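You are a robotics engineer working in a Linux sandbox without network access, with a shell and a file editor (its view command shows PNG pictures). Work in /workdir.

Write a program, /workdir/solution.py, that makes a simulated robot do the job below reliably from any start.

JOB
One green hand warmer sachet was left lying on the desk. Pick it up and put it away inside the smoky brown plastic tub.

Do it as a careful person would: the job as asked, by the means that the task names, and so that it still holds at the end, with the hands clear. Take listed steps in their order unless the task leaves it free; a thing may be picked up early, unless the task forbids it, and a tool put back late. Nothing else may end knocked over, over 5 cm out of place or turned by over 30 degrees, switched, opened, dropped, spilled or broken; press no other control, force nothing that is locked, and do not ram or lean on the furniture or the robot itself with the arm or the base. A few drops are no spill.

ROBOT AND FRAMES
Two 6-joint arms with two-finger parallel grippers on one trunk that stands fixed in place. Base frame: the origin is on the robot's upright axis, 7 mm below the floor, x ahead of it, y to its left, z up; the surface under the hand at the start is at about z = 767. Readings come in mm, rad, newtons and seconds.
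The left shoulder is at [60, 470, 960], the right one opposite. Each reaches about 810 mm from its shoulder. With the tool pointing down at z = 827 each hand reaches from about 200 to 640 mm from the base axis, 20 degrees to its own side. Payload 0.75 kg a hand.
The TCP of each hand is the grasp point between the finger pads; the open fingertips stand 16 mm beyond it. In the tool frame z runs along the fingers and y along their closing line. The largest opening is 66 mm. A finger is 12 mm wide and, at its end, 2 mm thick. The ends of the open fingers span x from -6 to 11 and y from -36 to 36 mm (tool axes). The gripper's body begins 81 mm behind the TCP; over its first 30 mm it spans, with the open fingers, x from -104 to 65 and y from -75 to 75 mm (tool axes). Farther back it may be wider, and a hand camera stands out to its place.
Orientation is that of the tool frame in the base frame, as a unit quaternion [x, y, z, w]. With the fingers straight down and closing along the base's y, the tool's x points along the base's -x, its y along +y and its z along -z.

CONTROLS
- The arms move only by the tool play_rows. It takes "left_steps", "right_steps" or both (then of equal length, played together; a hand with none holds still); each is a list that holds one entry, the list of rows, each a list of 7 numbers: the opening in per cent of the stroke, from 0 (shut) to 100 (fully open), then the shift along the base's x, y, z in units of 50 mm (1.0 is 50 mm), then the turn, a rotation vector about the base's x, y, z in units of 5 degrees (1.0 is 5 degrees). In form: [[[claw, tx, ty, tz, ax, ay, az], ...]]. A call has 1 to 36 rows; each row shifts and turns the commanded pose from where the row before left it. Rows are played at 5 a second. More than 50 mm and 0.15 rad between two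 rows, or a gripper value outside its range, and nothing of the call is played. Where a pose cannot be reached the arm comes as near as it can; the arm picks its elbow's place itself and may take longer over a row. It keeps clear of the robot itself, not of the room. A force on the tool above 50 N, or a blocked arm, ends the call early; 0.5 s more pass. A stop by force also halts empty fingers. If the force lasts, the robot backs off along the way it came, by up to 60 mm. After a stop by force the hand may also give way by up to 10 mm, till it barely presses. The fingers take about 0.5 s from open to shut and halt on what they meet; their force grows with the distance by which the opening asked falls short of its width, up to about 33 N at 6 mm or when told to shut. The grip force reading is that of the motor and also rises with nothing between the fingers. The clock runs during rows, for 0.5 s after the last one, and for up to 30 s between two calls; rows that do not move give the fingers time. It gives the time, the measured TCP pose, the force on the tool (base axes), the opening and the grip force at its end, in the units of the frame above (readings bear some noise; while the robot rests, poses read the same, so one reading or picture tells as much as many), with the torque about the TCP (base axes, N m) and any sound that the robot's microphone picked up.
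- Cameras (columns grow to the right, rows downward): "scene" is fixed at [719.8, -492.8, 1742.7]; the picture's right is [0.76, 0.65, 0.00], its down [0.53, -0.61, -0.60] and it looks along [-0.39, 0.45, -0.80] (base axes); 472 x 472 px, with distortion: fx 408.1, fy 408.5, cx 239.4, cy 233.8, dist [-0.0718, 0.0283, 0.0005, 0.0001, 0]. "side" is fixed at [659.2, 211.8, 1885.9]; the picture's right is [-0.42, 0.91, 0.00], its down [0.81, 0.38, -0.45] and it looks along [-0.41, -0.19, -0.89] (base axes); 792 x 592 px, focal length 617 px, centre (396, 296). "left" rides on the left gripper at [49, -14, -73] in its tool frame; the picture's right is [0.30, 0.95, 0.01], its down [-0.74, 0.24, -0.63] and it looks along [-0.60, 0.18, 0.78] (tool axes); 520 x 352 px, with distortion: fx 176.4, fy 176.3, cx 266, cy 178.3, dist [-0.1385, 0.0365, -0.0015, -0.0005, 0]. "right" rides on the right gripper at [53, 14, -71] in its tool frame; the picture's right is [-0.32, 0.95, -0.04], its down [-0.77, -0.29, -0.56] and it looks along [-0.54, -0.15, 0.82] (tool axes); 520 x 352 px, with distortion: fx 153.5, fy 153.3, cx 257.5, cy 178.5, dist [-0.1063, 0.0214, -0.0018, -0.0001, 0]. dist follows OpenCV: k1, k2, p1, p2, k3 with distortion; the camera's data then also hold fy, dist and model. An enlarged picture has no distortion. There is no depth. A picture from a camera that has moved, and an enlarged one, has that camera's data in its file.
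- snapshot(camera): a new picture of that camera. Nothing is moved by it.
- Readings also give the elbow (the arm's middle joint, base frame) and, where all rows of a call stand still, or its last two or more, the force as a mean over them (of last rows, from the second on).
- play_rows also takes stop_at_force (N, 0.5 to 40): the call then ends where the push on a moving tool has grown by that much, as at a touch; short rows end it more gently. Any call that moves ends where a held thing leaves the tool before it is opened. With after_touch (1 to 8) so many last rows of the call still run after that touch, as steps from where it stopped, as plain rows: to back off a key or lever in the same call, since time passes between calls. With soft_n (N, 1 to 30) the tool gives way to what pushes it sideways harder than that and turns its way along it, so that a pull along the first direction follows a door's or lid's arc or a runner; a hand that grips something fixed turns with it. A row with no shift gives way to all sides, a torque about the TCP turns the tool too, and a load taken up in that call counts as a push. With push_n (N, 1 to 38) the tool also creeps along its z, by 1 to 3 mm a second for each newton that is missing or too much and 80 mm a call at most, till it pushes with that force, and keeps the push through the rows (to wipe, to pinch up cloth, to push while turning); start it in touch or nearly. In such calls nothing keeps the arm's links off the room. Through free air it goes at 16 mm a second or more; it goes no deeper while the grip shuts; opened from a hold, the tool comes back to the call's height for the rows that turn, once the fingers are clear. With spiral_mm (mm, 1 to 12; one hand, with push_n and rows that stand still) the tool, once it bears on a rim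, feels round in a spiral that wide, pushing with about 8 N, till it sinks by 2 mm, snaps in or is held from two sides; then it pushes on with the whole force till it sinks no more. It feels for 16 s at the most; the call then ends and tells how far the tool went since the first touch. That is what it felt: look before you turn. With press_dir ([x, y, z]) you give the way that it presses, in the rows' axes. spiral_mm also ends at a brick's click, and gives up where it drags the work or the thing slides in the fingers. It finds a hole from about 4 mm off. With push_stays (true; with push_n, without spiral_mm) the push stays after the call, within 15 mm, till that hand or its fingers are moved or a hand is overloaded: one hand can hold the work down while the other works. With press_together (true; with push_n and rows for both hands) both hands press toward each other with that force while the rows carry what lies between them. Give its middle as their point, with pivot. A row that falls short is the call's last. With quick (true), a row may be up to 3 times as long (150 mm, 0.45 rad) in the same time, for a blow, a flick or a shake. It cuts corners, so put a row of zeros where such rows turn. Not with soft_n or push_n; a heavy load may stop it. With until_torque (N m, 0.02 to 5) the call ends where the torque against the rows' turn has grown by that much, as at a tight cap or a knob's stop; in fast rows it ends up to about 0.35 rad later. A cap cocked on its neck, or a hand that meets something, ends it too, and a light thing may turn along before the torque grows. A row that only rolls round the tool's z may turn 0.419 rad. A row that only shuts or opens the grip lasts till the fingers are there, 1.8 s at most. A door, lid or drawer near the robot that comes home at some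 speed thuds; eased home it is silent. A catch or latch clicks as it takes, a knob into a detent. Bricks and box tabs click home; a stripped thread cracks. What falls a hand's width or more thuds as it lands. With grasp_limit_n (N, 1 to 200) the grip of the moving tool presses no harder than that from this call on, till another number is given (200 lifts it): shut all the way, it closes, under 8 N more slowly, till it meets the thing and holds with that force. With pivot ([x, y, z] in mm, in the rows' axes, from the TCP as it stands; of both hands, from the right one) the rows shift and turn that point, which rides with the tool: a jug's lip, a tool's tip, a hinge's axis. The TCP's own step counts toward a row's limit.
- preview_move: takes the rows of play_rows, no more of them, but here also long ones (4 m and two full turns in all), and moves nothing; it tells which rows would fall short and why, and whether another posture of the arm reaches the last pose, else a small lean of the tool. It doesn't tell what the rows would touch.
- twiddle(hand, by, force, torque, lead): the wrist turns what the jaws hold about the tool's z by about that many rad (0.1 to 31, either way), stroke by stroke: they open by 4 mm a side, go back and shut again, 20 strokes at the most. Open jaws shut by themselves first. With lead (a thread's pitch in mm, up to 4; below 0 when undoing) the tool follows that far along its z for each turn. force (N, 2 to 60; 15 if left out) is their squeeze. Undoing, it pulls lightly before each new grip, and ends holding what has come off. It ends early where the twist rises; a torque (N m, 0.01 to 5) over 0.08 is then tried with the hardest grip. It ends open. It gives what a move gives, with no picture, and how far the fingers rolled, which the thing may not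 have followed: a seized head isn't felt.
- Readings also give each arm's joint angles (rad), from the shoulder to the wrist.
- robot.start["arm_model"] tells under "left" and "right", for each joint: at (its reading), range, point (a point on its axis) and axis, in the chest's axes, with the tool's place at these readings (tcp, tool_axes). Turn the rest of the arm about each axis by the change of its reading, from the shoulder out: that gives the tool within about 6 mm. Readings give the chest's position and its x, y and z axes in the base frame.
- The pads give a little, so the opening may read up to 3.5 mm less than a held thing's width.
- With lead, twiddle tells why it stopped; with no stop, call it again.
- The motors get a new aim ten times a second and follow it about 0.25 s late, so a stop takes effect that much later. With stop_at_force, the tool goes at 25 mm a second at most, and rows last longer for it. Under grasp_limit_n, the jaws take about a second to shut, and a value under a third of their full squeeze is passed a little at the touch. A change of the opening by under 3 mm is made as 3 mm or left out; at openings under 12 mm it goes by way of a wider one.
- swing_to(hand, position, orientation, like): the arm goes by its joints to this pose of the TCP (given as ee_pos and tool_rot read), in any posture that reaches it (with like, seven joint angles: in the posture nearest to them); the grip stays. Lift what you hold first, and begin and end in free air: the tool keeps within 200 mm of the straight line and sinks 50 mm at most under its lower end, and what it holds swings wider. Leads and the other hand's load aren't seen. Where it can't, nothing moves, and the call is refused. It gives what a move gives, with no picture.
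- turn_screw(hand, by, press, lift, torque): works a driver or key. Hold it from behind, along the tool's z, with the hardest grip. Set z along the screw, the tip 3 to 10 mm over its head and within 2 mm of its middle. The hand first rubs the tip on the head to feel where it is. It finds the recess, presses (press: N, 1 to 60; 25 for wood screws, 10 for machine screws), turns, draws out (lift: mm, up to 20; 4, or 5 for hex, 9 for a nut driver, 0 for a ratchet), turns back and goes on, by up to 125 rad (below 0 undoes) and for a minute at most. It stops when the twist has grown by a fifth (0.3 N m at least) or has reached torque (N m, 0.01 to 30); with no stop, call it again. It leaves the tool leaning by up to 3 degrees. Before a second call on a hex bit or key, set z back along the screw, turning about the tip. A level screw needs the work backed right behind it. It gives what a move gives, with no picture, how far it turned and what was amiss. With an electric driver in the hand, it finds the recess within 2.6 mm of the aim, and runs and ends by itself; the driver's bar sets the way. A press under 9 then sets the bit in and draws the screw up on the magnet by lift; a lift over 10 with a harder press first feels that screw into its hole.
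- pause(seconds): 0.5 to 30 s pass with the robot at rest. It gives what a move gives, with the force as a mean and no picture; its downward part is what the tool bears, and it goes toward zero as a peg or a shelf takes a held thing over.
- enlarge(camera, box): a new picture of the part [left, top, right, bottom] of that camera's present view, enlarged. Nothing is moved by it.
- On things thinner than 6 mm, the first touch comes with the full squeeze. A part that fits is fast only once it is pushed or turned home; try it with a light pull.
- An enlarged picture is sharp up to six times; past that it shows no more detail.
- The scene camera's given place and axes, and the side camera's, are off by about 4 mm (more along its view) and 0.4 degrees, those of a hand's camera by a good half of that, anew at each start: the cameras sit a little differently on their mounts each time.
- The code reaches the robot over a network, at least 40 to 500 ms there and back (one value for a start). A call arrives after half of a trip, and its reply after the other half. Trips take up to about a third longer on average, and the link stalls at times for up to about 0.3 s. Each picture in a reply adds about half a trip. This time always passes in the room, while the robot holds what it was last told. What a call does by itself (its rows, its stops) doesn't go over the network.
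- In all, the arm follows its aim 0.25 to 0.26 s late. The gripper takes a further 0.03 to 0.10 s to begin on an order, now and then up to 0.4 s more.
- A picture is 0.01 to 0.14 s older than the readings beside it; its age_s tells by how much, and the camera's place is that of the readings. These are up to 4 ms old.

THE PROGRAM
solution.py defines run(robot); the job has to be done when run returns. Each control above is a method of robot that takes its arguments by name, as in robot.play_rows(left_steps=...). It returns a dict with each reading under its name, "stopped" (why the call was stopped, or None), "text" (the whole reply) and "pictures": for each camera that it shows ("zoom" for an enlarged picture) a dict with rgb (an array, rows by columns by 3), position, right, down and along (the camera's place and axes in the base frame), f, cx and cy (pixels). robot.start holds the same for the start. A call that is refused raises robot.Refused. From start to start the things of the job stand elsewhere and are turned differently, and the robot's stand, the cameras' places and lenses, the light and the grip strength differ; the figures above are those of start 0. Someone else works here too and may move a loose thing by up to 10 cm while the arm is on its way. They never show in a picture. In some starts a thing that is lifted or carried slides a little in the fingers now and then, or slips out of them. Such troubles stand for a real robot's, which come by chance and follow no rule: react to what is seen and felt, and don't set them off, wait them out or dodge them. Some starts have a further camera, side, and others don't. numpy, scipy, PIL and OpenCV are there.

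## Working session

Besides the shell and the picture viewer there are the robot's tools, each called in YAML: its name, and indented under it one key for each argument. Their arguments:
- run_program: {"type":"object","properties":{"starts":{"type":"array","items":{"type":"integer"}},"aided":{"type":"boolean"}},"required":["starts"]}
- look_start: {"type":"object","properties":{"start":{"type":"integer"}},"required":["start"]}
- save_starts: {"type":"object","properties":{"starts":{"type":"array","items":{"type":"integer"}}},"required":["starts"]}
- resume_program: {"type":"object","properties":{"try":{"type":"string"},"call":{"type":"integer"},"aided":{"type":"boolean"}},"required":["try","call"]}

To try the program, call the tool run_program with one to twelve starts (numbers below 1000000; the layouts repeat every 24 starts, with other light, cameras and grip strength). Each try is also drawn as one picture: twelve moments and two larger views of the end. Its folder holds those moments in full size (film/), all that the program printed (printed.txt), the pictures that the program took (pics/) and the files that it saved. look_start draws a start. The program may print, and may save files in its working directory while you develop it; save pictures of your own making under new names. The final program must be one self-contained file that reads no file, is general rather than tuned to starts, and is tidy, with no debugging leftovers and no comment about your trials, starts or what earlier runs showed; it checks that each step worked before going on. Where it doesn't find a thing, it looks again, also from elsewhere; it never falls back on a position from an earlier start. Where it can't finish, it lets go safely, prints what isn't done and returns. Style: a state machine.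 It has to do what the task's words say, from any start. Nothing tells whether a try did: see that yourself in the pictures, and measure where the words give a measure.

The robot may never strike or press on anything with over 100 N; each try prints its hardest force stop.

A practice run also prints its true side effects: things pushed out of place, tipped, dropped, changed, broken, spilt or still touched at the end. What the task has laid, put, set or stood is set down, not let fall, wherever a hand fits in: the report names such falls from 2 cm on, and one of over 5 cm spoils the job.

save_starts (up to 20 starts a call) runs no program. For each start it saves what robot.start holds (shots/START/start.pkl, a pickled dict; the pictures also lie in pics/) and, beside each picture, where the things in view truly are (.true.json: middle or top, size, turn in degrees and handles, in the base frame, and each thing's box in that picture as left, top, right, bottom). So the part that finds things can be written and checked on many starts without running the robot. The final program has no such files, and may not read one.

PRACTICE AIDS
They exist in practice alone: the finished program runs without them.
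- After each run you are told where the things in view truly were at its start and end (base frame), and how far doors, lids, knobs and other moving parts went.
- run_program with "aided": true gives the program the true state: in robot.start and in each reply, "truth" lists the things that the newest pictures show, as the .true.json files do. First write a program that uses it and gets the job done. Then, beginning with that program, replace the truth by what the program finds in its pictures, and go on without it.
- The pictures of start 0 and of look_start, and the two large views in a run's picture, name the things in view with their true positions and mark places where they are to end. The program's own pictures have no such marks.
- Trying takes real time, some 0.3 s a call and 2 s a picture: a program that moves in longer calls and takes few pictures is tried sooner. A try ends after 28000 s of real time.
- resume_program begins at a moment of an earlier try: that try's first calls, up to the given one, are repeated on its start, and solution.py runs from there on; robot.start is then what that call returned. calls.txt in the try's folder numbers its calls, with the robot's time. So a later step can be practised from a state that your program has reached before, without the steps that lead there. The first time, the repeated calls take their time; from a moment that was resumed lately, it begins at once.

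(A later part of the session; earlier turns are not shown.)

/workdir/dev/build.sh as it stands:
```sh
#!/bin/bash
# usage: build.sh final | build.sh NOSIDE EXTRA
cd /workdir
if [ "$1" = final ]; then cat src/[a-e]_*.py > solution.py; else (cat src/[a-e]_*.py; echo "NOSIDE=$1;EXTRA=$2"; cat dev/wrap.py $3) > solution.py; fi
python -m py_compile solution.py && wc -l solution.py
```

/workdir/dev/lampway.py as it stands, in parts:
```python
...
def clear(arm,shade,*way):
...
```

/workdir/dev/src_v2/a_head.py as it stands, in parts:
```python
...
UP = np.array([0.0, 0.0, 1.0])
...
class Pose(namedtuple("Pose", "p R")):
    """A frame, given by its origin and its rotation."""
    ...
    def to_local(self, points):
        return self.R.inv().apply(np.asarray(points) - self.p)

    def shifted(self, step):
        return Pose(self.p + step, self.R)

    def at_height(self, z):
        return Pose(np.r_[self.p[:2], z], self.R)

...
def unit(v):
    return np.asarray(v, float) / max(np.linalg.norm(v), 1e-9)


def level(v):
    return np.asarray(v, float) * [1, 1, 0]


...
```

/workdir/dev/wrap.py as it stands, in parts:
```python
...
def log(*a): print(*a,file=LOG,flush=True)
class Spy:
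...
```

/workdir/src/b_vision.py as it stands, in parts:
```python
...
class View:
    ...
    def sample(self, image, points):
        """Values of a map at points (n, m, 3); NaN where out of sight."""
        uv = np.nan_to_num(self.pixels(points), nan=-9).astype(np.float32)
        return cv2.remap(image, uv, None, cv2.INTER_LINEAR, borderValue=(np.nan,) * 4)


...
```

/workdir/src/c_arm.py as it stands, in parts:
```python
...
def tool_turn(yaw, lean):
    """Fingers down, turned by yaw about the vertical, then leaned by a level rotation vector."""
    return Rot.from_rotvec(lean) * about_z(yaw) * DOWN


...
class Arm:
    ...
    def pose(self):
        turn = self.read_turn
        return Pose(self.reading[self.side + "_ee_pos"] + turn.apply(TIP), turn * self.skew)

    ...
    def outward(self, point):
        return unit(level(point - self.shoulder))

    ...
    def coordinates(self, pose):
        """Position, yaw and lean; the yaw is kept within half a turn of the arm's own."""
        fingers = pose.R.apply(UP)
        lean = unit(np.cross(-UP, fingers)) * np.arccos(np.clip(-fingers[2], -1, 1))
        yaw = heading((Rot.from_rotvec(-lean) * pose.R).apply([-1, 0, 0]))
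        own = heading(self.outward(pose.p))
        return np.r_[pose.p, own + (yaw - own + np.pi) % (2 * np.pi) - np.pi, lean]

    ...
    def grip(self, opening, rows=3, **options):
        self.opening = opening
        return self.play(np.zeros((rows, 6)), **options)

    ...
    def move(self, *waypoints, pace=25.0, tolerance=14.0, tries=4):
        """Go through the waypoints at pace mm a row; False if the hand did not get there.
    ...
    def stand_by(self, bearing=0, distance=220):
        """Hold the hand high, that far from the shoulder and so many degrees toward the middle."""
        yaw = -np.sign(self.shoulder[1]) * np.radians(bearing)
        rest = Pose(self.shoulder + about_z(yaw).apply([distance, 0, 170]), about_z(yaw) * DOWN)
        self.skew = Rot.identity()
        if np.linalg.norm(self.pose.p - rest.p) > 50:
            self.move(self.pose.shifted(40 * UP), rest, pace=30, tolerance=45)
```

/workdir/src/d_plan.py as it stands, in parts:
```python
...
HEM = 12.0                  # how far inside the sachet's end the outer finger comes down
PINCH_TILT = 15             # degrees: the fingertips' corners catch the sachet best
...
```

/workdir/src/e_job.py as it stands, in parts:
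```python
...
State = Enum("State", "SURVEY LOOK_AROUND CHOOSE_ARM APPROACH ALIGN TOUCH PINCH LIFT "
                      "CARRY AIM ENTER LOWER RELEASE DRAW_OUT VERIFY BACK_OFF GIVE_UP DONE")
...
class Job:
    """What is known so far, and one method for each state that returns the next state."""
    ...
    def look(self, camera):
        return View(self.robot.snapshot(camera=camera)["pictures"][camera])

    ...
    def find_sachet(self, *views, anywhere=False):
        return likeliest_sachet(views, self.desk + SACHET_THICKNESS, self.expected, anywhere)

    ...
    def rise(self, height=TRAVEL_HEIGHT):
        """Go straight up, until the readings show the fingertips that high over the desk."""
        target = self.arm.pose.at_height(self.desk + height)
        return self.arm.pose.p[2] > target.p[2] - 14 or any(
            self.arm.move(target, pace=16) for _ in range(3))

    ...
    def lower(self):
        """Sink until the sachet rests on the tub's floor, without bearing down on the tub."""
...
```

```bash
cd /workdir && python - <<'E'
import glob
for f in sorted(glob.glob('runs/04[456]*/res.txt')):
    for l in open(f):
        w=l.split()
        if 'hang' not in w: continue
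        i=w.index('hang');h,h2=int(w[i+1]),int(w[i+2])
        if h<=75 and h2-h>6: print(f[14:17],l.strip()[:90])
import re
print([re.search(r'w (\S+)',l)[1] for f in sorted(glob.glob('runs/045*/res.txt')) for l in open(f) if l.startswith('cur')])
E
python -c "import mujoco" 2>&1; sed -n '/^def run(robot):/,$p' runs/045_start337/solution.py | tail -42 | head -32 | cut -c1-230
```

```text
125 op66 t18 w 13.9>0.0 f 6.6>21.3 hang 24 118
312 lim3 t11 w 12.5>0.0 f 3.8>26.0 hang 47 128
315 g5 t15 w 16.2>4.5 f 7.4>0.0 hang 3 109
315 g5 t11 w 13.1>5.1 f 4.4>0.0 hang 17 114
336 cur 1 t0 sh 0.92 w 10.9>2.0 f 4.2>4.1>4.1 hang 15 29
336 g8 5 t0 sh 0.91 w 8.9>7.2 f 0.5>0.5>0.5 hang 34 45
337 cur 0 t35 sh 1.00 w 1.7>1.7 f 14.3>11.4>14.1 hang 22 30
337 cur 9 t35 sh 0.78 w 3.6>0.0 f 7.1>5.7>14.8 hang 25 151
340 cur 6 t20 sh 0.73 w 10.8>0.0 f 3.5>17.4>7.7 hang 22 130
340 g8w 8 t25 sh 0.72 w 12.5>7.2 f 3.4>3.0>0.2 hang 26 36
340 cur 9 t30 sh 1.03 w 3.8>0.0 f 6.1>5.2>21.8 hang 26 116
341 cur 0 t15 sh 0.99 w 1.9>2.8 f 10.9>10.5>0.4 hang 30 39
341 g8w 5 t25 sh 0.32 w 10.4>8.8 f 5.5>10.3>4.3 hang 13 23
344 g8w 3 t15 sh 0.74 w 8.2>7.8 f 2.2>2.9>0.2 hang 9 38
344 cur 7 t20 sh 0.74 w 1.6>1.3 f 17.6>17.9>16.9 hang 29 38
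344 cur 10 t15 sh 0.59 w 2.9>1.9 f 7.6>7.9>5.6 hang 14 23
348 cur 10 t0 sh 0.33 w 11.8>1.9 f 6.5>6.4>7.3 hang 16 34
346 g8 5 t20 sh 0.35 w 7.8>7.2 f 2.4>1.4>0.1 hang 22 138
351 g6 0 t10 sh 1.01 w 6.3>5.0 f 4.6>0.5>0.0 hang 38 943
354 g6 7 t20 sh 0.83 w 6.2>5.9 f 1.7>1.6>0.0 hang 36 114
372 g8 7 t20 sh 0.41 w 9.0>7.2 f 9.6>10.0>0.2 hang 17 126
['10.9>2.0', '4.9>1.9', '11.3>1.1', '12.6>2.0', '1.7>1.7', '3.8>1.7', '1.9>1.9', '3.6>0.0', '7.2>2.0', '2.2>2.0', '11.9>11.5', '12.8>8.8', '1.8>1.8', '3.0>2.1', '1.6>1.8', '1.0>1.9', '1.4>1.4', '10.8>0.0', '3.8>0.0', '1.9>2.8', '11.7>2.4', '10.2>5.6', '3.0>2.8', '9.9>1.9', '1.9>1.9', '8.0>1.9', '6.8>2.7', '4.9>1.9', '11.6>1.9', '3.8>1.4', '3.2>1.9', '1.6>1.8', '1.9>1.9', '1.6>1.3', '2.9>1.9', '7.0>1.5', '3.8>3.0', '2.0>1.7', '3.1>2.0', '2.8>2.5', '2.2>2.0', '3.6>1.7', '2.1>2.7', '12.9>12.6', '11.8>1.9']
    global PINCH_OPENING,HEM,PRESS
    robot=Spy(robot);job=Job(robot);T=lambda:robot.T['hand warmer sachet'];S=lambda:np.array(T()['centre'],float)
    Job.tub_moved=lambda *a:False
    home=None;names=list(VAR);k0=int(S()[0])%len(names);st=State.SURVEY;out=open('res.txt','w')
    for it,name in enumerate((names[k0:]+names[:k0])*REPS):
        V=VAR[name];PINCH_OPENING=V.get('op',60.);HEM=V.get('hem',12.);PRESS=dict(PRESS,push_n=7)
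        for n in range(30):
            job.visits[st]+=1
            st=getattr(job,st.name.lower())()
            if st in(State.PINCH,State.GIVE_UP,State.LOOK_AROUND):break
        if st is not State.PINCH: print('no pinch',it,*PATH[-5:]);return
        arm=job.arm;share=job.sachet.share
        if home is None: home=S()+(15 if S()[0]<560 else 0)*unit(level(np.array([800,0,0])-S()))
        PRESS=dict(PRESS,push_n=V.get('push',7));log('VARIANT',name)
        V.get('do',Job.pinch)(job)
        w=arm.width;f0=arm.reading[arm.side+'_gripper_force'];job.rise(110);h,q=fold(robot,arm);h2=0;f1=arm.reading[arm.side+'_gripper_force']
        arm.look()
        if S()[2]>job.desk+30:
            top=arm.pose
            for k in range(4):
                arm.move(Pose(top.p+(1-k%2)*90*UP,Rot.from_rotvec((1-k%2)*.4*np.cross(arm.outward(top.p),UP))*top.R),pace=16);robot.pause(seconds=2.5)
            arm.grip(arm.opening,1)
            h2=fold(robot,arm)[0]
        print(name,it,'t%.0f sh %.2f w %.1f>%.1f f %.1f>%.1f>%.1f hang %d %d'%(np.degrees(np.linalg.norm(arm.coordinates(job.grasp.pose)[4:])),share,w,arm.width,f0,f1,arm.reading[arm.side+'_gripper_force'],h,h2),file=out,flush=Tru
        if S()[2]>job.desk+30:
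            g=arm.pose.shifted(level(home-S()))
            arm.move(g.at_height(job.desk+80),g.at_height(job.desk+33),pace=14,tolerance=8)
        for o in(12,22,34,46,60): arm.grip(o,1,grasp_limit_n=200)
        job.rise(130)
        if S()[2]>job.desk+35:
            print('SNAG',name,file=out,flush=True);arm.grip(0,5);arm.grip(66,2)
        job.expected=S();job.sachet=job.find_sachet(arm.look()) or job.sachet;st=State.APPROACH
```

```bash
cd /workdir && cat > dev/exp19.py <<'E'
import json,random
def run(robot):
    global PINCH_OPENING,HEM,PRESS,PINCH_TILT
    robot=Spy(robot);job=Job(robot);T=lambda:robot.T['hand warmer sachet'];S=lambda:np.array(T()['centre'],float)
    Job.tub_moved=lambda *a:False
    rnd=random.Random(str(robot.start['right_ee_pos'])+str(SEED));home=None;st=State.SURVEY;out=open('res.json','w')
    order=[]
    for it in range(N):
        if not order: order=rnd.sample(list(DO),len(DO))
        V={k:rnd.choice(v) for k,v in FAC.items()};V['do']=order.pop()
        PINCH_OPENING=V.get('op',60.);HEM=V.get('hem',12.);PINCH_TILT=V.get('tilt',15);PRESS=dict(PRESS,push_n=7)
        job.visits.clear()
        for n in range(16):
            job.visits[st]+=1
            st=getattr(job,st.name.lower())()
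            if st in(State.PINCH,State.GIVE_UP,State.LOOK_AROUND):break
        if st is not State.PINCH: break
        arm=job.arm
        def rec(): return [round(arm.reading['time_s']-t0,1),*arm.pose.to_local(S()).round(1).tolist(),arm.width,arm.grip_force]
        V.update(it=it,share=round(job.sachet.share,2),t=round(np.degrees(np.linalg.norm(arm.coordinates(job.grasp.pose)[4:]))),thick=T()['size'])
        if home is None: home=S()+(25 if S()[0]<590 else 0)*unit(level(np.array([800,0,0])-S()))
        PRESS=dict(PRESS,push_n=V.get('push',7));log('VARIANT',V)
        if V.get('push',7)!=7: arm.grip(PINCH_OPENING,4,**PRESS)
        t0=arm.reading['time_s'];R=[rec()];V['c']=[arm.pose.to_local(T()['corners']).round().tolist()]
        DO[V['do']](job);R.append(rec());V['c'].append(arm.pose.to_local(T()['corners']).round().tolist())
        job.rise(110);R.append(rec());V['held']=bool(S()[2]>job.desk+30);V['c'].append(arm.pose.to_local(T()['corners']).round().tolist())
        cv2.imwrite('h%d.jpg'%it,robot.snapshot(camera=arm.side)['pictures'][arm.side]['rgb'][...,::-1])
        if V['held']:
            top=arm.pose;c=arm.coordinates(top)
            lean=c[4:]+.45*(-unit(c[4:]) if V['t']>20 else np.cross(arm.outward(top.p),UP))
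            for k in range(SHAKES):
                arm.move(Pose(top.p+30*UP,tool_turn(c[3],lean)) if k%2==0 else top,pace=16,tries=1);arm.grip(arm.opening,12);R.append(rec())
                if np.linalg.norm(R[-1][1:4])>80: break
            g=arm.pose.shifted(level(home-S())+10*job.grasp.end)
            if np.linalg.norm(R[-1][1:4])<80: arm.move(g.shifted(-40*job.grasp.end).at_height(job.desk+75),g.at_height(job.desk+20),pace=12,tolerance=8,tries=2)
        for o in(12,28,44,60): arm.grip(o,1,grasp_limit_n=200)
        job.rise(120);V['R']=R
        V['snag']=bool(S()[2]>job.desk+40)
        if V['snag']: arm.grip(0,5);arm.grip(66,2)
        print(json.dumps(V),file=out,flush=True)
        job.expected=S();job.sachet=job.find_sachet(arm.look()) or job.sachet;st=State.APPROACH
        if abs(S()[2]-job.desk)>40: break
    job.rise();job.arm.stand_by()
def seq(*steps):
    def f(job):
        for g,n,lim in steps: job.arm.grip(g,n,grasp_limit_n=lim,**PRESS)
    return f
E
cat > dev/v7.py <<'E'
DO=dict(g8=seq((12,2,200),(8,3,200)),c6=seq((12,2,200),(5,3,200),(0,5,6)),s10=seq((12,2,200),(0,8,10)))
FAC=dict(push=[7,16],hem=[12,29],op=[60,66],tilt=[0,15,30]);N=12;SHAKES=4;SEED=1
E
dev/build.sh 0 0 "dev/exp19.py dev/v7.py"
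cat > dev/an19.py <<'E'
import glob,json,collections,sys,numpy as np
def load(*runs):
    vs=[]
    for r in runs:
        for f in sorted(glob.glob(f'/workdir/runs/{r}_*/res.json')):
            for l in open(f):
                v=json.loads(l);R=np.array(v['R']);v['R']=R;v['id']=f.split('/')[3].replace('start','');h=np.linalg.norm(R[:,1:4],axis=1);v['h']=h
                v['res']='m' if not v['held'] else 'L' if h[-1]>80 else 'c' if np.linalg.norm(R[-1,1:4]-R[2,1:4])>6 else '+'
                vs.append(v)
    return vs
def tab(vs,key):
    g=collections.defaultdict(list)
    for v in vs: g[key(v)].append(v)
    for a,b in sorted(g.items()):
        c=collections.Counter(v['res'] for v in b);print('  ',a,'n',len(b),*['%s%d'%(k,c[k]) for k in '+cLm'],'snag',sum(v['snag'] for v in b),end=' |')
    print()
if __name__=='__main__':
    vs=load(*sys.argv[1:])
    for k in('do','push','hem','op'): tab(vs,lambda v:str(v.get(k)))
    tab(vs,lambda v:'t%d'%(min(v['t'],30)//15*15));tab(vs,lambda v:'flat' if v['thick'][2]<18 else 'crumpled')
E
```

```text
1139 solution.py
```

run_program:
  starts: [636,638,640,642,644,602,605,613,622,511,493,494]
  aided: true

```text
start 636: the program crashed; ended at 20 s after 11 calls; force stops 0; side effects: warmer is still touched; picture: runs/074_start636/film.png
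truly, at the start (base frame, mm): hand warmer sachet middle [401.0, -529.0, 759.0], turned 140.0 degrees; smoky brown tub middle [337.0, -221.0, 817.0], turned 23.0 degrees; lid middle [688.0, -363.0, 966.0], turned -87.0 degrees; mug middle [532.0, -391.0, 803.0], turned -159.0 degrees
truly, at the end (base frame, mm): hand warmer sachet middle [402.0, -529.0, 760.0]; smoky brown tub middle [337.0, -221.0, 817.0], turned 23.0 degrees; mug middle [532.0, -391.0, 803.0], turned -159.0 degrees; side unit top drawer middle [382.0, -378.0, 614.0], slid to 43.3 (shut 0.0, open 360.0); desk fan speed dial middle [701.0, -632.0, 803.0], turned to 0.0 degrees (shut 0.0, open 120.0); water bottle middle [688.0, -363.0, 862.0], turned -87.0 degrees; lid middle [688.0, -363.0, 966.0], turned -87.0 degrees; desk fan middle [771.0, -626.0, 955.0], turned -85.0 degrees; side unit middle drawer middle [424.0, -375.0, 424.0], slid to 0.0 (shut 0.0, open 360.0); kitchen scale middle [605.0, -869.0, 765.0], turned -90.0 degrees; desk fan vanes middle [730.0, -630.0, 1021.0], turned to 0.0 degrees (shut 0.0, open 180.0)
truly, parts that move: desk fan speed dial turns from 0 (shut) to 120 (open) degrees: 0 at the start, 0 to 0 on the way, 0 at the end; side unit top drawer slides from 0 (shut) to 360 (open) mm: 43.3 at the start, 43.3 to 43.3 on the way, 43.3 at the end; desk fan vanes turns from 0 (shut) to 180 (open) degrees: 0 at the start, 0 to 0 on the way, 0 at the end; side unit middle drawer slides from 0 (shut) to 360 (open) mm: 0 at the start, 0 to 0 on the way, 0 at the end
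Traceback (most recent call last):
  File "solution.py", line 1110, in run
    V.update(it=it,share=round(job.sachet.share,2),t=round(np.degrees(np.linalg.norm(arm.coordinates(job.grasp.pose)[4:]))),thick=T()['size'])
                                                                                                                                  ~~~^^^^^^^^
KeyError: 'size'

start 638: the program crashed; ended at 40 s after 19 calls; force stops 0; side effects: warmer is still touched; picture: runs/074_start638/film.png
truly, at the start (base frame, mm): hand warmer sachet middle [610.0, -140.0, 767.0], turned -171.0 degrees; smoky brown tub middle [517.0, 51.0, 825.0], turned -141.0 degrees
truly, at the end (base frame, mm): hand warmer sachet middle [683.0, -181.0, 768.0]; smoky brown tub middle [517.0, 51.0, 825.0], turned -141.0 degrees; side unit top drawer middle [674.0, -32.0, 623.0], slid to 0.0 (shut 0.0, open 360.0); mug middle [753.0, 24.0, 811.0], turned -155.0 degrees; water bottle middle [898.0, 50.0, 870.0], turned -55.0 degrees; lid middle [898.0, 50.0, 974.0], turned -55.0 degrees; side unit middle drawer middle [673.0, -32.0, 432.0], slid to 0.0 (shut 0.0, open 360.0)
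truly, parts that move: side unit top drawer slides from 0 (shut) to 360 (open) mm: 0 at the start, 0 to 0 on the way, 0 at the end; side unit middle drawer slides from 0 (shut) to 360 (open) mm: 0 at the start, 0 to 0 on the way, 0 at the end
Traceback (most recent call last):
  File "solution.py", line 1110, in run
    V.update(it=it,share=round(job.sachet.share,2),t=round(np.degrees(np.linalg.norm(arm.coordinates(job.grasp.pose)[4:]))),thick=T()['size'])
                                                                                                                                  ~~~^^^^^^^^
KeyError: 'size'

start 640: the program crashed; ended at 33 s after 18 calls; force stops 0; side effects: warmer is still touched; picture: runs/074_start640/film.png
truly, at the start (base frame, mm): hand warmer sachet middle [648.0, -113.0, 754.0], turned 29.0 degrees; smoky brown tub middle [471.0, 46.0, 812.0], turned 57.0 degrees; lid middle [757.0, 183.0, 961.0], turned -98.0 degrees
truly, at the end (base frame, mm): hand warmer sachet middle [569.0, -157.0, 755.0]; smoky brown tub middle [471.0, 46.0, 812.0], turned 57.0 degrees; side unit top drawer middle [584.0, 19.0, 610.0], slid to 0.0 (shut 0.0, open 360.0); mug middle [691.0, 67.0, 798.0], turned -71.0 degrees; side unit middle drawer middle [583.0, 18.0, 419.0], slid to 0.0 (shut 0.0, open 360.0); water bottle middle [757.0, 183.0, 857.0], turned -98.0 degrees; desk fan speed dial middle [961.0, 32.0, 798.0], turned to 0.0 degrees (shut 0.0, open 120.0); lid middle [757.0, 183.0, 961.0], turned -98.0 degrees
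truly, parts that move: side unit top drawer slides from 0 (shut) to 360 (open) mm: 0 at the start, 0 to 0 on the way, 0 at the end; desk fan speed dial turns from 0 (shut) to 120 (open) degrees: 0 at the start, 0 to 0 on the way, 0 at the end; desk fan vanes turns from 0 (shut) to 180 (open) degrees: 0 at the start, 0 to 0 on the way, 0 at the end; side unit middle drawer slides from 0 (shut) to 360 (open) mm: 0 at the start, 0 to 0 on the way, 0 at the end
Traceback (most recent call last):
  File "solution.py", line 1110, in run
    V.update(it=it,share=round(job.sachet.share,2),t=round(np.degrees(np.linalg.norm(arm.coordinates(job.grasp.pose)[4:]))),thick=T()['size'])
                                                                                                                                  ~~~^^^^^^^^
KeyError: 'size'

start 642: the program crashed; ended at 20 s after 11 calls; force stops 0; side effects: warmer is still touched; picture: runs/074_start642/film.png
truly, at the start (base frame, mm): hand warmer sachet middle [489.0, -120.0, 755.0], turned -37.0 degrees; smoky brown tub middle [406.0, 70.0, 813.0], turned -121.0 degrees
truly, at the end (base frame, mm): hand warmer sachet middle [491.0, -118.0, 756.0]; smoky brown tub middle [406.0, 70.0, 813.0], turned -121.0 degrees; side unit top drawer middle [543.0, -44.0, 610.0], slid to 55.0 (shut 0.0, open 360.0); mug middle [708.0, -19.0, 799.0], turned -150.0 degrees; side unit middle drawer middle [538.0, -48.0, 420.0], slid to 61.4 (shut 0.0, open 360.0); water bottle middle [786.0, 106.0, 858.0], turned -88.0 degrees; lid middle [786.0, 106.0, 962.0], turned -88.0 degrees
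truly, parts that move: side unit top drawer slides from 0 (shut) to 360 (open) mm: 55 at the start, 55 to 55 on the way, 55 at the end; desk fan speed dial turns from 0 (shut) to 120 (open) degrees: 0 at the start, 0 to 0 on the way, 0 at the end; side unit middle drawer slides from 0 (shut) to 360 (open) mm: 61.4 at the start, 61.4 to 61.4 on the way, 61.4 at the end
Traceback (most recent call last):
  File "solution.py", line 1110, in run
    V.update(it=it,share=round(job.sachet.share,2),t=round(np.degrees(np.linalg.norm(arm.coordinates(job.grasp.pose)[4:]))),thick=T()['size'])
                                                                                                                                  ~~~^^^^^^^^
KeyError: 'size'

start 644: the program crashed; ended at 33 s after 21 calls; force stops 0; side effects: warmer is still touched; picture: runs/074_start644/film.png
truly, at the start (base frame, mm): hand warmer sachet middle [524.0, -55.0, 769.0], turned -59.0 degrees; smoky brown tub middle [397.0, 122.0, 826.0], turned -135.0 degrees
truly, at the end (base frame, mm): hand warmer sachet middle [517.0, -48.0, 769.0]; smoky brown tub middle [397.0, 122.0, 826.0], turned -135.0 degrees; side unit top drawer middle [596.0, 55.0, 624.0], slid to 0.0 (shut 0.0, open 360.0); mug middle [673.0, 81.0, 813.0], turned -130.0 degrees; side unit middle drawer middle [571.0, 33.0, 434.0], slid to 32.2 (shut 0.0, open 360.0)
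truly, parts that move: side unit top drawer slides from 0 (shut) to 360 (open) mm: 0 at the start, 0 to 0 on the way, 0 at the end; side unit middle drawer slides from 0 (shut) to 360 (open) mm: 32.2 at the start, 32.2 to 32.2 on the way, 32.2 at the end
Traceback (most recent call last):
  File "solution.py", line 1110, in run
    V.update(it=it,share=round(job.sachet.share,2),t=round(np.degrees(np.linalg.norm(arm.coordinates(job.grasp.pose)[4:]))),thick=T()['size'])
                                                                                                                                  ~~~^^^^^^^^
KeyError: 'size'

start 602: the program crashed; ended at 22 s after 11 calls; force stops 0; side effects: warmer is still touched; picture: runs/074_start602/film.png
truly, at the start (base frame, mm): hand warmer sachet middle [637.0, -190.0, 758.0], turned -11.0 degrees; smoky brown tub middle [397.0, 112.0, 816.0], turned -138.0 degrees
truly, at the end (base frame, mm): hand warmer sachet middle [641.0, -190.0, 759.0]; smoky brown tub middle [397.0, 112.0, 816.0], turned -138.0 degrees; mug middle [672.0, 19.0, 802.0], turned -118.0 degrees; side unit top drawer middle [563.0, 5.0, 614.0], slid to 0.0 (shut 0.0, open 360.0); desk fan speed dial middle [937.0, -46.0, 802.0], turned to 0.0 degrees (shut 0.0, open 120.0); water bottle middle [745.0, 160.0, 861.0], turned -110.0 degrees; side unit middle drawer middle [535.0, -19.0, 423.0], slid to 36.0 (shut 0.0, open 360.0); desk fan middle [991.0, -1.0, 954.0], turned -50.0 degrees; lid middle [745.0, 160.0, 965.0], turned -110.0 degrees; kitchen scale middle [1023.0, -333.0, 764.0], turned -92.0 degrees; desk fan vanes middle [959.0, -28.0, 1020.0], turned to 0.0 degrees (shut 0.0, open 180.0)
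truly, parts that move: side unit top drawer slides from 0 (shut) to 360 (open) mm: 0 at the start, 0 to 0 on the way, 0 at the end; desk fan speed dial turns from 0 (shut) to 120 (open) degrees: 0 at the start, 0 to 0 on the way, 0 at the end; desk fan vanes turns from 0 (shut) to 180 (open) degrees: 0 at the start, 0 to 0 on the way, 0 at the end; side unit middle drawer slides from 0 (shut) to 360 (open) mm: 36 at the start, 36 to 36 on the way, 36 at the end
Traceback (most recent call last):
  File "solution.py", line 1110, in run
    V.update(it=it,share=round(job.sachet.share,2),t=round(np.degrees(np.linalg.norm(arm.coordinates(job.grasp.pose)[4:]))),thick=T()['size'])
                                                                                                                                  ~~~^^^^^^^^
KeyError: 'size'

start 605: the program crashed; ended at 21 s after 10 calls; force stops 0; side effects: warmer is still touched; picture: runs/074_start605/film.png
truly, at the start (base frame, mm): hand warmer sachet middle [615.0, -165.0, 772.0], turned -166.0 degrees; smoky brown tub middle [418.0, -29.0, 830.0], turned -134.0 degrees
truly, at the end (base frame, mm): hand warmer sachet middle [615.0, -165.0, 773.0]; smoky brown tub middle [418.0, -29.0, 830.0], turned -134.0 degrees; mug middle [699.0, -1.0, 816.0], turned -135.0 degrees; water bottle middle [844.0, 84.0, 875.0], turned -19.0 degrees; desk fan speed dial middle [962.0, -93.0, 816.0], turned to 0.0 degrees (shut 0.0, open 120.0); lid middle [844.0, 84.0, 979.0], turned -19.0 degrees; desk fan middle [1014.0, -46.0, 968.0], turned -48.0 degrees; desk lamp switch middle [779.0, 258.0, 791.0], slid to -0.0 (shut 0.0, open 2.0); desk lamp middle [694.0, 245.0, 997.0], turned -48.0 degrees
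truly, parts that move: side unit top drawer slides from 0 (shut) to 360 (open) mm: 0 at the start, 0 to 0 on the way, 0 at the end; desk fan speed dial turns from 0 (shut) to 120 (open) degrees: 0 at the start, 0 to 0 on the way, 0 at the end; desk fan vanes turns from 0 (shut) to 180 (open) degrees: 0 at the start, 0 to 0 on the way, 0 at the end; side unit middle drawer slides from 0 (shut) to 360 (open) mm: 0 at the start, 0 to 0 on the way, 0 at the end; desk lamp switch slides from 0 (shut) to 2 (open) mm: -0 at the start, -0 to -0 on the way, -0 at the end
Traceback (most recent call last):
  File "solution.py", line 1110, in run
    V.update(it=it,share=round(job.sachet.share,2),t=round(np.degrees(np.linalg.norm(arm.coordinates(job.grasp.pose)[4:]))),thick=T()['size'])
                                                                                                                                  ~~~^^^^^^^^
KeyError: 'size'

start 613: the program crashed; ended at 24 s after 13 calls; force stops 0; side effects: warmer is still touched; picture: runs/074_start613/film.png
truly, at the start (base frame, mm): hand warmer sachet middle [551.0, -186.0, 755.0], turned -103.0 degrees; smoky brown tub middle [386.0, 12.0, 813.0], turned 136.0 degrees
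truly, at the end (base frame, mm): hand warmer sachet middle [554.0, -185.0, 756.0]; smoky brown tub middle [386.0, 12.0, 813.0], turned 136.0 degrees; side unit top drawer middle [585.0, 4.0, 611.0], slid to 0.0 (shut 0.0, open 360.0); mug middle [684.0, 66.0, 799.0], turned -86.0 degrees; side unit middle drawer middle [584.0, 4.0, 420.0], slid to 0.0 (shut 0.0, open 360.0); desk fan speed dial middle [963.0, -8.0, 799.0], turned to 0.0 degrees (shut 0.0, open 120.0)
truly, parts that move: side unit top drawer slides from 0 (shut) to 360 (open) mm: 0 at the start, 0 to 0 on the way, 0 at the end; desk fan speed dial turns from 0 (shut) to 120 (open) degrees: 0 at the start, 0 to 0 on the way, 0 at the end; side unit middle drawer slides from 0 (shut) to 360 (open) mm: 0 at the start, 0 to 0 on the way, 0 at the end
Traceback (most recent call last):
  File "solution.py", line 1110, in run
    V.update(it=it,share=round(job.sachet.share,2),t=round(np.degrees(np.linalg.norm(arm.coordinates(job.grasp.pose)[4:]))),thick=T()['size'])
                                                                                                                                  ~~~^^^^^^^^
KeyError: 'size'

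start 622: the program crashed; ended at 41 s after 18 calls; force stops 0; side effects: warmer is still touched; picture: runs/074_start622/film.png
truly, at the start (base frame, mm): hand warmer sachet middle [634.0, -131.0, 772.0], turned -23.0 degrees; smoky brown tub middle [478.0, 21.0, 830.0], turned 125.0 degrees
truly, at the end (base frame, mm): hand warmer sachet middle [653.0, -221.0, 773.0]; smoky brown tub middle [478.0, 21.0, 830.0], turned 125.0 degrees; side unit top drawer middle [644.0, -4.0, 628.0], slid to 0.0 (shut 0.0, open 360.0); mug middle [773.0, 30.0, 816.0], turned -120.0 degrees; water bottle middle [839.0, 123.0, 875.0], turned -60.0 degrees; side unit middle drawer middle [643.0, -5.0, 437.0], slid to 0.0 (shut 0.0, open 360.0); desk fan speed dial middle [1019.0, -51.0, 816.0], turned to 0.0 degrees (shut 0.0, open 120.0); lid middle [839.0, 123.0, 979.0], turned -60.0 degrees
truly, parts that move: side unit top drawer slides from 0 (shut) to 360 (open) mm: 0 at the start, 0 to 0 on the way, 0 at the end; desk fan speed dial turns from 0 (shut) to 120 (open) degrees: 0 at the start, 0 to 0 on the way, 0 at the end; side unit middle drawer slides from 0 (shut) to 360 (open) mm: 0 at the start, 0 to 0 on the way, 0 at the end; desk fan vanes turns from 0 (shut) to 180 (open) degrees: 0 at the start, 0 to 0 on the way, 0 at the end
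Traceback (most recent call last):
  File "solution.py", line 1110, in run
    V.update(it=it,share=round(job.sachet.share,2),t=round(np.degrees(np.linalg.norm(arm.coordinates(job.grasp.pose)[4:]))),thick=T()['size'])
                                                                                                                                  ~~~^^^^^^^^
KeyError: 'size'

start 511: the program crashed; ended at 28 s after 13 calls; force stops 0; side effects: warmer is still touched; picture: runs/074_start511/film.png
truly, at the start (base frame, mm): hand warmer sachet middle [542.0, -62.0, 762.0], turned -27.0 degrees; smoky brown tub middle [351.0, 49.0, 820.0], turned 135.0 degrees
truly, at the end (base frame, mm): hand warmer sachet middle [539.0, -61.0, 762.0]; smoky brown tub middle [351.0, 49.0, 820.0], turned 135.0 degrees; mug middle [694.0, 67.0, 806.0], turned -70.0 degrees; water bottle middle [804.0, 95.0, 865.0], turned -18.0 degrees; side unit middle drawer middle [527.0, -18.0, 427.0], slid to 58.6 (shut 0.0, open 360.0); lid middle [804.0, 95.0, 969.0], turned -18.0 degrees; desk fan speed dial middle [947.0, -4.0, 806.0], turned to 0.0 degrees (shut 0.0, open 120.0)
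truly, parts that move: side unit top drawer slides from 0 (shut) to 360 (open) mm: 0 at the start, 0 to 0 on the way, 0 at the end; desk fan speed dial turns from 0 (shut) to 120 (open) degrees: 0 at the start, 0 to 0 on the way, 0 at the end; side unit middle drawer slides from 0 (shut) to 360 (open) mm: 58.6 at the start, 58.6 to 58.6 on the way, 58.6 at the end
Traceback (most recent call last):
  File "solution.py", line 1110, in run
    V.update(it=it,share=round(job.sachet.share,2),t=round(np.degrees(np.linalg.norm(arm.coordinates(job.grasp.pose)[4:]))),thick=T()['size'])
                                                                                                                                  ~~~^^^^^^^^
KeyError: 'size'

start 493: the program crashed; ended at 33 s after 19 calls; force stops 0; side effects: warmer is still touched; picture: runs/074_start493/film.png
truly, at the start (base frame, mm): hand warmer sachet middle [551.0, -186.0, 755.0], turned -103.0 degrees; smoky brown tub middle [386.0, 12.0, 813.0], turned 136.0 degrees
truly, at the end (base frame, mm): hand warmer sachet middle [634.0, -167.0, 756.0]; smoky brown tub middle [386.0, 12.0, 813.0], turned 136.0 degrees; side unit top drawer middle [585.0, 4.0, 611.0], slid to 0.0 (shut 0.0, open 360.0); mug middle [684.0, 66.0, 799.0], turned -86.0 degrees; desk fan speed dial middle [963.0, -8.0, 799.0], turned to 0.0 degrees (shut 0.0, open 120.0); side unit middle drawer middle [584.0, 4.0, 420.0], slid to 0.0 (shut 0.0, open 360.0); kitchen scale tare button middle [1010.0, -290.0, 771.0], slid to -0.0 (shut 0.0, open 2.0); water bottle middle [835.0, 192.0, 858.0], turned -12.0 degrees
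truly, parts that move: side unit top drawer slides from 0 (shut) to 360 (open) mm: 0 at the start, 0 to 0 on the way, 0 at the end; desk fan speed dial turns from 0 (shut) to 120 (open) degrees: 0 at the start, 0 to 0 on the way, 0 at the end; side unit middle drawer slides from 0 (shut) to 360 (open) mm: 0 at the start, 0 to 0 on the way, 0 at the end; kitchen scale tare button slides from 0 (shut) to 2 (open) mm: -0 at the start, -0 to -0 on the way, -0 at the end; desk fan vanes turns from 0 (shut) to 180 (open) degrees: 0 at the start, 0 to 0 on the way, 0 at the end
Traceback (most recent call last):
  File "solution.py", line 1110, in run
    V.update(it=it,share=round(job.sachet.share,2),t=round(np.degrees(np.linalg.norm(arm.coordinates(job.grasp.pose)[4:]))),thick=T()['size'])
                                                                                                                                  ~~~^^^^^^^^
KeyError: 'size'

start 494: the program crashed; ended at 40 s after 21 calls; force stops 0; side effects: warmer is still touched; picture: runs/074_start494/film.png
truly, at the start (base frame, mm): hand warmer sachet middle [610.0, -140.0, 767.0], turned -171.0 degrees; smoky brown tub middle [517.0, 51.0, 825.0], turned -141.0 degrees
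truly, at the end (base frame, mm): hand warmer sachet middle [634.0, -76.0, 768.0]; smoky brown tub middle [517.0, 51.0, 825.0], turned -141.0 degrees; mug middle [753.0, 24.0, 811.0], turned -155.0 degrees; side unit top drawer middle [674.0, -31.0, 623.0], slid to 0.0 (shut 0.0, open 360.0); water bottle middle [898.0, 50.0, 870.0], turned -54.0 degrees; lid middle [898.0, 50.0, 974.0], turned -54.0 degrees; side unit middle drawer middle [673.0, -32.0, 432.0], slid to 0.0 (shut 0.0, open 360.0); desk fan speed dial middle [1049.0, -75.0, 811.0], turned to 0.0 degrees (shut 0.0, open 120.0); desk lamp middle [785.0, 266.0, 992.0], turned -49.0 degrees
truly, parts that move: side unit top drawer slides from 0 (shut) to 360 (open) mm: 0 at the start, 0 to 0 on the way, 0 at the end; desk fan speed dial turns from 0 (shut) to 120 (open) degrees: 0 at the start, 0 to 0 on the way, 0 at the end; side unit middle drawer slides from 0 (shut) to 360 (open) mm: 0 at the start, 0 to 0 on the way, 0 at the end
Traceback (most recent call last):
  File "solution.py", line 1110, in run
    V.update(it=it,share=round(job.sachet.share,2),t=round(np.degrees(np.linalg.norm(arm.coordinates(job.grasp.pose)[4:]))),thick=T()['size'])
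                                                                                                                                  ~~~^^^^^^^^
KeyError: 'size'
```

```bash
cd /workdir && python dev/an19.py 074
```

```text
(no output)
```

```bash
cd /workdir && sed -i "s/thick=T()\['size'\]/high=round(float(S()[2]-z0),1)/; s/^    order=\[\]/    order=[];z0=S()[2]/" dev/exp19.py && sed -i "s/'flat' if v\['thick'\]\[2\]<18 else 'crumpled'/'flat' if v['high']<2.5 else 'crumpled'/" dev/an19.py && sed -i "s/\['rgb'\]\[...,::-1\])/['rgb'][...,::-1].astype(np.uint8))/" dev/exp19.py && dev/build.sh 0 0 "dev/exp19.py dev/v7.py"
```

```text
1139 solution.py
```

run_program:
  starts: [636]
  aided: true

```text
start 636: the program ran to its end; ended at 295 s after 169 calls; force stops 0; side effects: none; picture: runs/075_start636/film.png
truly, at the start (base frame, mm): hand warmer sachet middle [401.0, -529.0, 759.0], turned 140.0 degrees; smoky brown tub middle [337.0, -221.0, 817.0], turned 23.0 degrees; lid middle [688.0, -363.0, 966.0], turned -87.0 degrees; mug middle [532.0, -391.0, 803.0], turned -159.0 degrees
truly, at the end (base frame, mm): hand warmer sachet middle [419.0, -490.0, 763.0]; smoky brown tub middle [337.0, -221.0, 817.0], turned 23.0 degrees; mug middle [532.0, -391.0, 803.0], turned -159.0 degrees
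truly, parts that move: desk fan speed dial turns from 0 (shut) to 120 (open) degrees: 0 at the start, 0 to 0 on the way, 0 at the end; side unit top drawer slides from 0 (shut) to 360 (open) mm: 43.3 at the start, 43.3 to 43.3 on the way, 43.3 at the end; desk fan vanes turns from 0 (shut) to 180 (open) degrees: 0 at the start, 0 to 0 on the way, 0 at the end; side unit middle drawer slides from 0 (shut) to 360 (open) mm: 0 at the start, 0 to 0 on the way, 0 at the end; desk lamp switch slides from 0 (shut) to 2 (open) mm: -0 at the start, -0 to -0 on the way, -0 at the end
```

```bash
cd /workdir && python dev/an19.py 075
```

```text
   c6 n 2 +1 c0 L0 m1 snag 0 |   g8 n 2 +1 c0 L0 m1 snag 0 |   s10 n 2 +1 c1 L0 m0 snag 0 |
   16 n 3 +2 c0 L0 m1 snag 0 |   7 n 3 +1 c1 L0 m1 snag 0 |
   12 n 4 +2 c0 L0 m2 snag 0 |   29 n 2 +1 c1 L0 m0 snag 0 |
   60 n 3 +1 c0 L0 m2 snag 0 |   66 n 3 +2 c1 L0 m0 snag 0 |
   t0 n 2 +1 c0 L0 m1 snag 0 |   t30 n 4 +2 c1 L0 m1 snag 0 |
   crumpled n 2 +1 c1 L0 m0 snag 0 |   flat n 4 +2 c0 L0 m2 snag 0 |
```

run_program:
  starts: [638,640,642,644,602,605,613,622,511,603,604,609]
  aided: true

```text
start 638: the program ran to its end; ended at 624 s after 350 calls; force stops 1, the hardest at 50 N; side effects: none; picture: runs/076_start638/film.png
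truly, at the start (base frame, mm): hand warmer sachet middle [610.0, -140.0, 767.0], turned -171.0 degrees; smoky brown tub middle [517.0, 51.0, 825.0], turned -141.0 degrees
truly, at the end (base frame, mm): hand warmer sachet middle [616.0, -128.0, 770.0]; smoky brown tub middle [517.0, 51.0, 825.0], turned -141.0 degrees
truly, parts that move: side unit top drawer slides from 0 (shut) to 360 (open) mm: 0 at the start, 0 to 0 on the way, 0 at the end; side unit middle drawer slides from 0 (shut) to 360 (open) mm: 0 at the start, 0 to 0 on the way, 0 at the end; desk fan speed dial turns from 0 (shut) to 120 (open) degrees: 0 at the start, 0 to 0 on the way, 0 at the end; desk fan vanes turns from 0 (shut) to 180 (open) degrees: 0 at the start, 0 to 0 on the way, 0 at the end

start 640: the program ran to its end; ended at 653 s after 385 calls; force stops 0; side effects: none; picture: runs/076_start640/film.png
truly, at the start (base frame, mm): hand warmer sachet middle [648.0, -113.0, 754.0], turned 29.0 degrees; smoky brown tub middle [471.0, 46.0, 812.0], turned 57.0 degrees; lid middle [757.0, 183.0, 961.0], turned -98.0 degrees
truly, at the end (base frame, mm): hand warmer sachet middle [646.0, -120.0, 758.0]; smoky brown tub middle [471.0, 46.0, 812.0], turned 57.0 degrees
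truly, parts that move: side unit top drawer slides from 0 (shut) to 360 (open) mm: 0 at the start, 0 to 0 on the way, 0 at the end; desk fan speed dial turns from 0 (shut) to 120 (open) degrees: 0 at the start, 0 to 0 on the way, 0 at the end; desk fan vanes turns from 0 (shut) to 180 (open) degrees: 0 at the start, 0 to 0 on the way, 0 at the end; side unit middle drawer slides from 0 (shut) to 360 (open) mm: 0 at the start, 0 to 0 on the way, 0 at the end; desk lamp switch slides from 0 (shut) to 2 (open) mm: -0 at the start, -0 to -0 on the way, -0 at the end

start 642: the program ran to its end; ended at 449 s after 261 calls; force stops 0; side effects: none; picture: runs/076_start642/film.png
truly, at the start (base frame, mm): hand warmer sachet middle [489.0, -120.0, 755.0], turned -37.0 degrees; smoky brown tub middle [406.0, 70.0, 813.0], turned -121.0 degrees
truly, at the end (base frame, mm): hand warmer sachet middle [552.0, -107.0, 757.0]; smoky brown tub middle [406.0, 70.0, 813.0], turned -121.0 degrees
truly, parts that move: side unit top drawer slides from 0 (shut) to 360 (open) mm: 55 at the start, 55 to 55 on the way, 55 at the end; desk fan speed dial turns from 0 (shut) to 120 (open) degrees: 0 at the start, 0 to 0 on the way, 0 at the end; side unit middle drawer slides from 0 (shut) to 360 (open) mm: 61.4 at the start, 61.4 to 61.4 on the way, 61.4 at the end; desk fan vanes turns from 0 (shut) to 180 (open) degrees: 0 at the start, 0 to 0 on the way, 0 at the end

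start 644: the program ran to its end; ended at 375 s after 232 calls; force stops 0; side effects: none; picture: runs/076_start644/film.png
truly, at the start (base frame, mm): hand warmer sachet middle [524.0, -55.0, 769.0], turned -59.0 degrees; smoky brown tub middle [397.0, 122.0, 826.0], turned -135.0 degrees
truly, at the end (base frame, mm): hand warmer sachet middle [529.0, -40.0, 771.0]; smoky brown tub middle [397.0, 122.0, 826.0], turned -135.0 degrees
truly, parts that move: side unit top drawer slides from 0 (shut) to 360 (open) mm: 0 at the start, 0 to 0 on the way, 0 at the end; side unit middle drawer slides from 0 (shut) to 360 (open) mm: 32.2 at the start, 32.2 to 32.2 on the way, 32.2 at the end; desk fan speed dial turns from 0 (shut) to 120 (open) degrees: 0 at the start, 0 to 0 on the way, 0 at the end; desk fan vanes turns from 0 (shut) to 180 (open) degrees: 0 at the start, 0 to 0 on the way, 0 at the end

start 602: the program ran to its end; ended at 298 s after 157 calls; force stops 0; side effects: none; picture: runs/076_start602/film.png
truly, at the start (base frame, mm): hand warmer sachet middle [637.0, -190.0, 758.0], turned -11.0 degrees; smoky brown tub middle [397.0, 112.0, 816.0], turned -138.0 degrees
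truly, at the end (base frame, mm): hand warmer sachet middle [646.0, -186.0, 767.0]; smoky brown tub middle [397.0, 112.0, 816.0], turned -138.0 degrees
truly, parts that move: side unit top drawer slides from 0 (shut) to 360 (open) mm: 0 at the start, 0 to 0 on the way, 0 at the end; desk fan speed dial turns from 0 (shut) to 120 (open) degrees: 0 at the start, 0 to 0 on the way, 0 at the end; desk fan vanes turns from 0 (shut) to 180 (open) degrees: 0 at the start, 0 to 0 on the way, 0 at the end; side unit middle drawer slides from 0 (shut) to 360 (open) mm: 36 at the start, 36 to 36 on the way, 36 at the end; kitchen scale tare button slides from 0 (shut) to 2 (open) mm: -0 at the start, -0 to -0 on the way, -0 at the end

start 605: the program ran to its end; ended at 225 s after 118 calls; force stops 0; side effects: warmer was dropped, not set down; hand warmer sachet was let fall 6 cm into its place; picture: runs/076_start605/film.png
truly, at the start (base frame, mm): hand warmer sachet middle [615.0, -165.0, 772.0], turned -166.0 degrees; smoky brown tub middle [418.0, -29.0, 830.0], turned -134.0 degrees
truly, at the end (base frame, mm): hand warmer sachet middle [616.0, -76.0, 774.0]; smoky brown tub middle [418.0, -29.0, 830.0], turned -134.0 degrees
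truly, parts that move: side unit top drawer slides from 0 (shut) to 360 (open) mm: 0 at the start, 0 to 0 on the way, 0 at the end; desk fan speed dial turns from 0 (shut) to 120 (open) degrees: 0 at the start, 0 to 0 on the way, 0 at the end; desk fan vanes turns from 0 (shut) to 180 (open) degrees: 0 at the start, 0 to 0 on the way, 0 at the end; side unit middle drawer slides from 0 (shut) to 360 (open) mm: 0 at the start, 0 to 0 on the way, 0 at the end; desk lamp switch slides from 0 (shut) to 2 (open) mm: -0 at the start, -0 to -0 on the way, -0 at the end

start 613: the program ran to its end; ended at 260 s after 163 calls; force stops 0; side effects: warmer was dropped, not set down; hand warmer sachet was let fall 9 cm into its place; picture: runs/076_start613/film.png
truly, at the start (base frame, mm): hand warmer sachet middle [551.0, -186.0, 755.0], turned -103.0 degrees; smoky brown tub middle [386.0, 12.0, 813.0], turned 136.0 degrees
truly, at the end (base frame, mm): hand warmer sachet middle [567.0, -176.0, 757.0]; smoky brown tub middle [386.0, 12.0, 813.0], turned 136.0 degrees
truly, parts that move: side unit top drawer slides from 0 (shut) to 360 (open) mm: 0 at the start, 0 to 0 on the way, 0 at the end; desk fan speed dial turns from 0 (shut) to 120 (open) degrees: 0 at the start, 0 to 0 on the way, 0 at the end; side unit middle drawer slides from 0 (shut) to 360 (open) mm: 0 at the start, 0 to 0 on the way, 0 at the end; kitchen scale tare button slides from 0 (shut) to 2 (open) mm: -0 at the start, -0 to -0 on the way, -0 at the end; desk fan vanes turns from 0 (shut) to 180 (open) degrees: 0 at the start, 0 to 0 on the way, 0 at the end

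start 622: the program ran to its end; ended at 205 s after 111 calls; force stops 0; side effects: none; picture: runs/076_start622/film.png
truly, at the start (base frame, mm): hand warmer sachet middle [634.0, -131.0, 772.0], turned -23.0 degrees; smoky brown tub middle [478.0, 21.0, 830.0], turned 125.0 degrees
truly, at the end (base frame, mm): hand warmer sachet middle [604.0, -117.0, 777.0]; smoky brown tub middle [478.0, 21.0, 830.0], turned 125.0 degrees
truly, parts that move: side unit top drawer slides from 0 (shut) to 360 (open) mm: 0 at the start, 0 to 0 on the way, 0 at the end; desk fan speed dial turns from 0 (shut) to 120 (open) degrees: 0 at the start, 0 to 0 on the way, 0 at the end; side unit middle drawer slides from 0 (shut) to 360 (open) mm: 0 at the start, 0 to 0 on the way, 0 at the end; desk fan vanes turns from 0 (shut) to 180 (open) degrees: 0 at the start, 0 to 0 on the way, 0 at the end

start 511: the program ran to its end; ended at 483 s after 251 calls; force stops 0; side effects: none; picture: runs/076_start511/film.png
truly, at the start (base frame, mm): hand warmer sachet middle [542.0, -62.0, 762.0], turned -27.0 degrees; smoky brown tub middle [351.0, 49.0, 820.0], turned 135.0 degrees
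truly, at the end (base frame, mm): hand warmer sachet middle [574.0, -61.0, 783.0]; smoky brown tub middle [351.0, 49.0, 820.0], turned 135.0 degrees
truly, parts that move: side unit top drawer slides from 0 (shut) to 360 (open) mm: 0 at the start, 0 to 0 on the way, 0 at the end; desk fan speed dial turns from 0 (shut) to 120 (open) degrees: 0 at the start, 0 to 0 on the way, 0 at the end; side unit middle drawer slides from 0 (shut) to 360 (open) mm: 58.6 at the start, 58.6 to 58.6 on the way, 58.6 at the end; desk fan vanes turns from 0 (shut) to 180 (open) degrees: 0 at the start, 0 to 0 on the way, 0 at the end; kitchen scale tare button slides from 0 (shut) to 2 (open) mm: -0 at the start, -0 to -0 on the way, -0 at the end

start 603: the program ran to its end; ended at 278 s after 152 calls; force stops 0; side effects: warmer was dropped, not set down; hand warmer sachet was let fall 9 cm into its place; picture: runs/076_start603/film.png
truly, at the start (base frame, mm): hand warmer sachet middle [488.0, -124.0, 761.0], turned 141.0 degrees; smoky brown tub middle [353.0, 34.0, 819.0], turned 139.0 degrees
truly, at the end (base frame, mm): hand warmer sachet middle [488.0, -114.0, 764.0]; smoky brown tub middle [353.0, 34.0, 819.0], turned 139.0 degrees
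truly, parts that move: side unit top drawer slides from 0 (shut) to 360 (open) mm: 0 at the start, 0 to 0 on the way, 0 at the end; desk fan speed dial turns from 0 (shut) to 120 (open) degrees: 0 at the start, 0 to 0 on the way, 0 at the end; side unit middle drawer slides from 0 (shut) to 360 (open) mm: 0 at the start, 0 to 0 on the way, 0 at the end; desk fan vanes turns from 0 (shut) to 180 (open) degrees: 0 at the start, 0 to 0 on the way, 0 at the end

start 604: the program ran to its end; ended at 582 s after 349 calls; force stops 0; side effects: warmer was dropped, not set down; hand warmer sachet was let fall 6 cm into its place; picture: runs/076_start604/film.png
truly, at the start (base frame, mm): hand warmer sachet middle [603.0, -202.0, 760.0], turned 97.0 degrees; smoky brown tub middle [432.0, -48.0, 818.0], turned -36.0 degrees
truly, at the end (base frame, mm): hand warmer sachet middle [609.0, -196.0, 763.0]; smoky brown tub middle [432.0, -48.0, 818.0], turned -36.0 degrees
truly, parts that move: side unit top drawer slides from 0 (shut) to 360 (open) mm: 0 at the start, 0 to 0 on the way, 0 at the end; desk fan speed dial turns from 0 (shut) to 120 (open) degrees: 0 at the start, 0 to 0 on the way, 0 at the end; kitchen scale tare button slides from 0 (shut) to 2 (open) mm: -0 at the start, -0 to -0 on the way, -0 at the end; side unit middle drawer slides from 0 (shut) to 360 (open) mm: 0 at the start, 0 to 0 on the way, 0 at the end; desk fan vanes turns from 0 (shut) to 180 (open) degrees: 0 at the start, 0 to 0 on the way, 0 at the end

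start 609: the program ran to its end; ended at 899 s after 493 calls; force stops 0; side effects: none; picture: runs/076_start609/film.png
truly, at the start (base frame, mm): hand warmer sachet middle [579.0, -36.0, 761.0], turned -98.0 degrees; smoky brown tub middle [401.0, 149.0, 819.0], turned -141.0 degrees
truly, at the end (base frame, mm): hand warmer sachet middle [595.0, -62.0, 764.0]; smoky brown tub middle [401.0, 149.0, 819.0], turned -141.0 degrees
truly, parts that move: side unit top drawer slides from 0 (shut) to 360 (open) mm: 44 at the start, 44 to 44 on the way, 44 at the end; ink pad lid turns from 0 (shut) to 115 (open) degrees: -0 at the start, -0 to -0 on the way, -0 at the end; desk fan speed dial turns from 0 (shut) to 120 (open) degrees: 0 at the start, 0 to 0 on the way, 0 at the end; side unit middle drawer slides from 0 (shut) to 360 (open) mm: 29.8 at the start, 29.8 to 29.8 on the way, 29.8 at the end; desk fan vanes turns from 0 (shut) to 180 (open) degrees: 0 at the start, 0 to 0 on the way, 0 at the end; desk lamp switch slides from 0 (shut) to 2 (open) mm: -0 at the start, -0 to -0 on the way, -0 at the end
```

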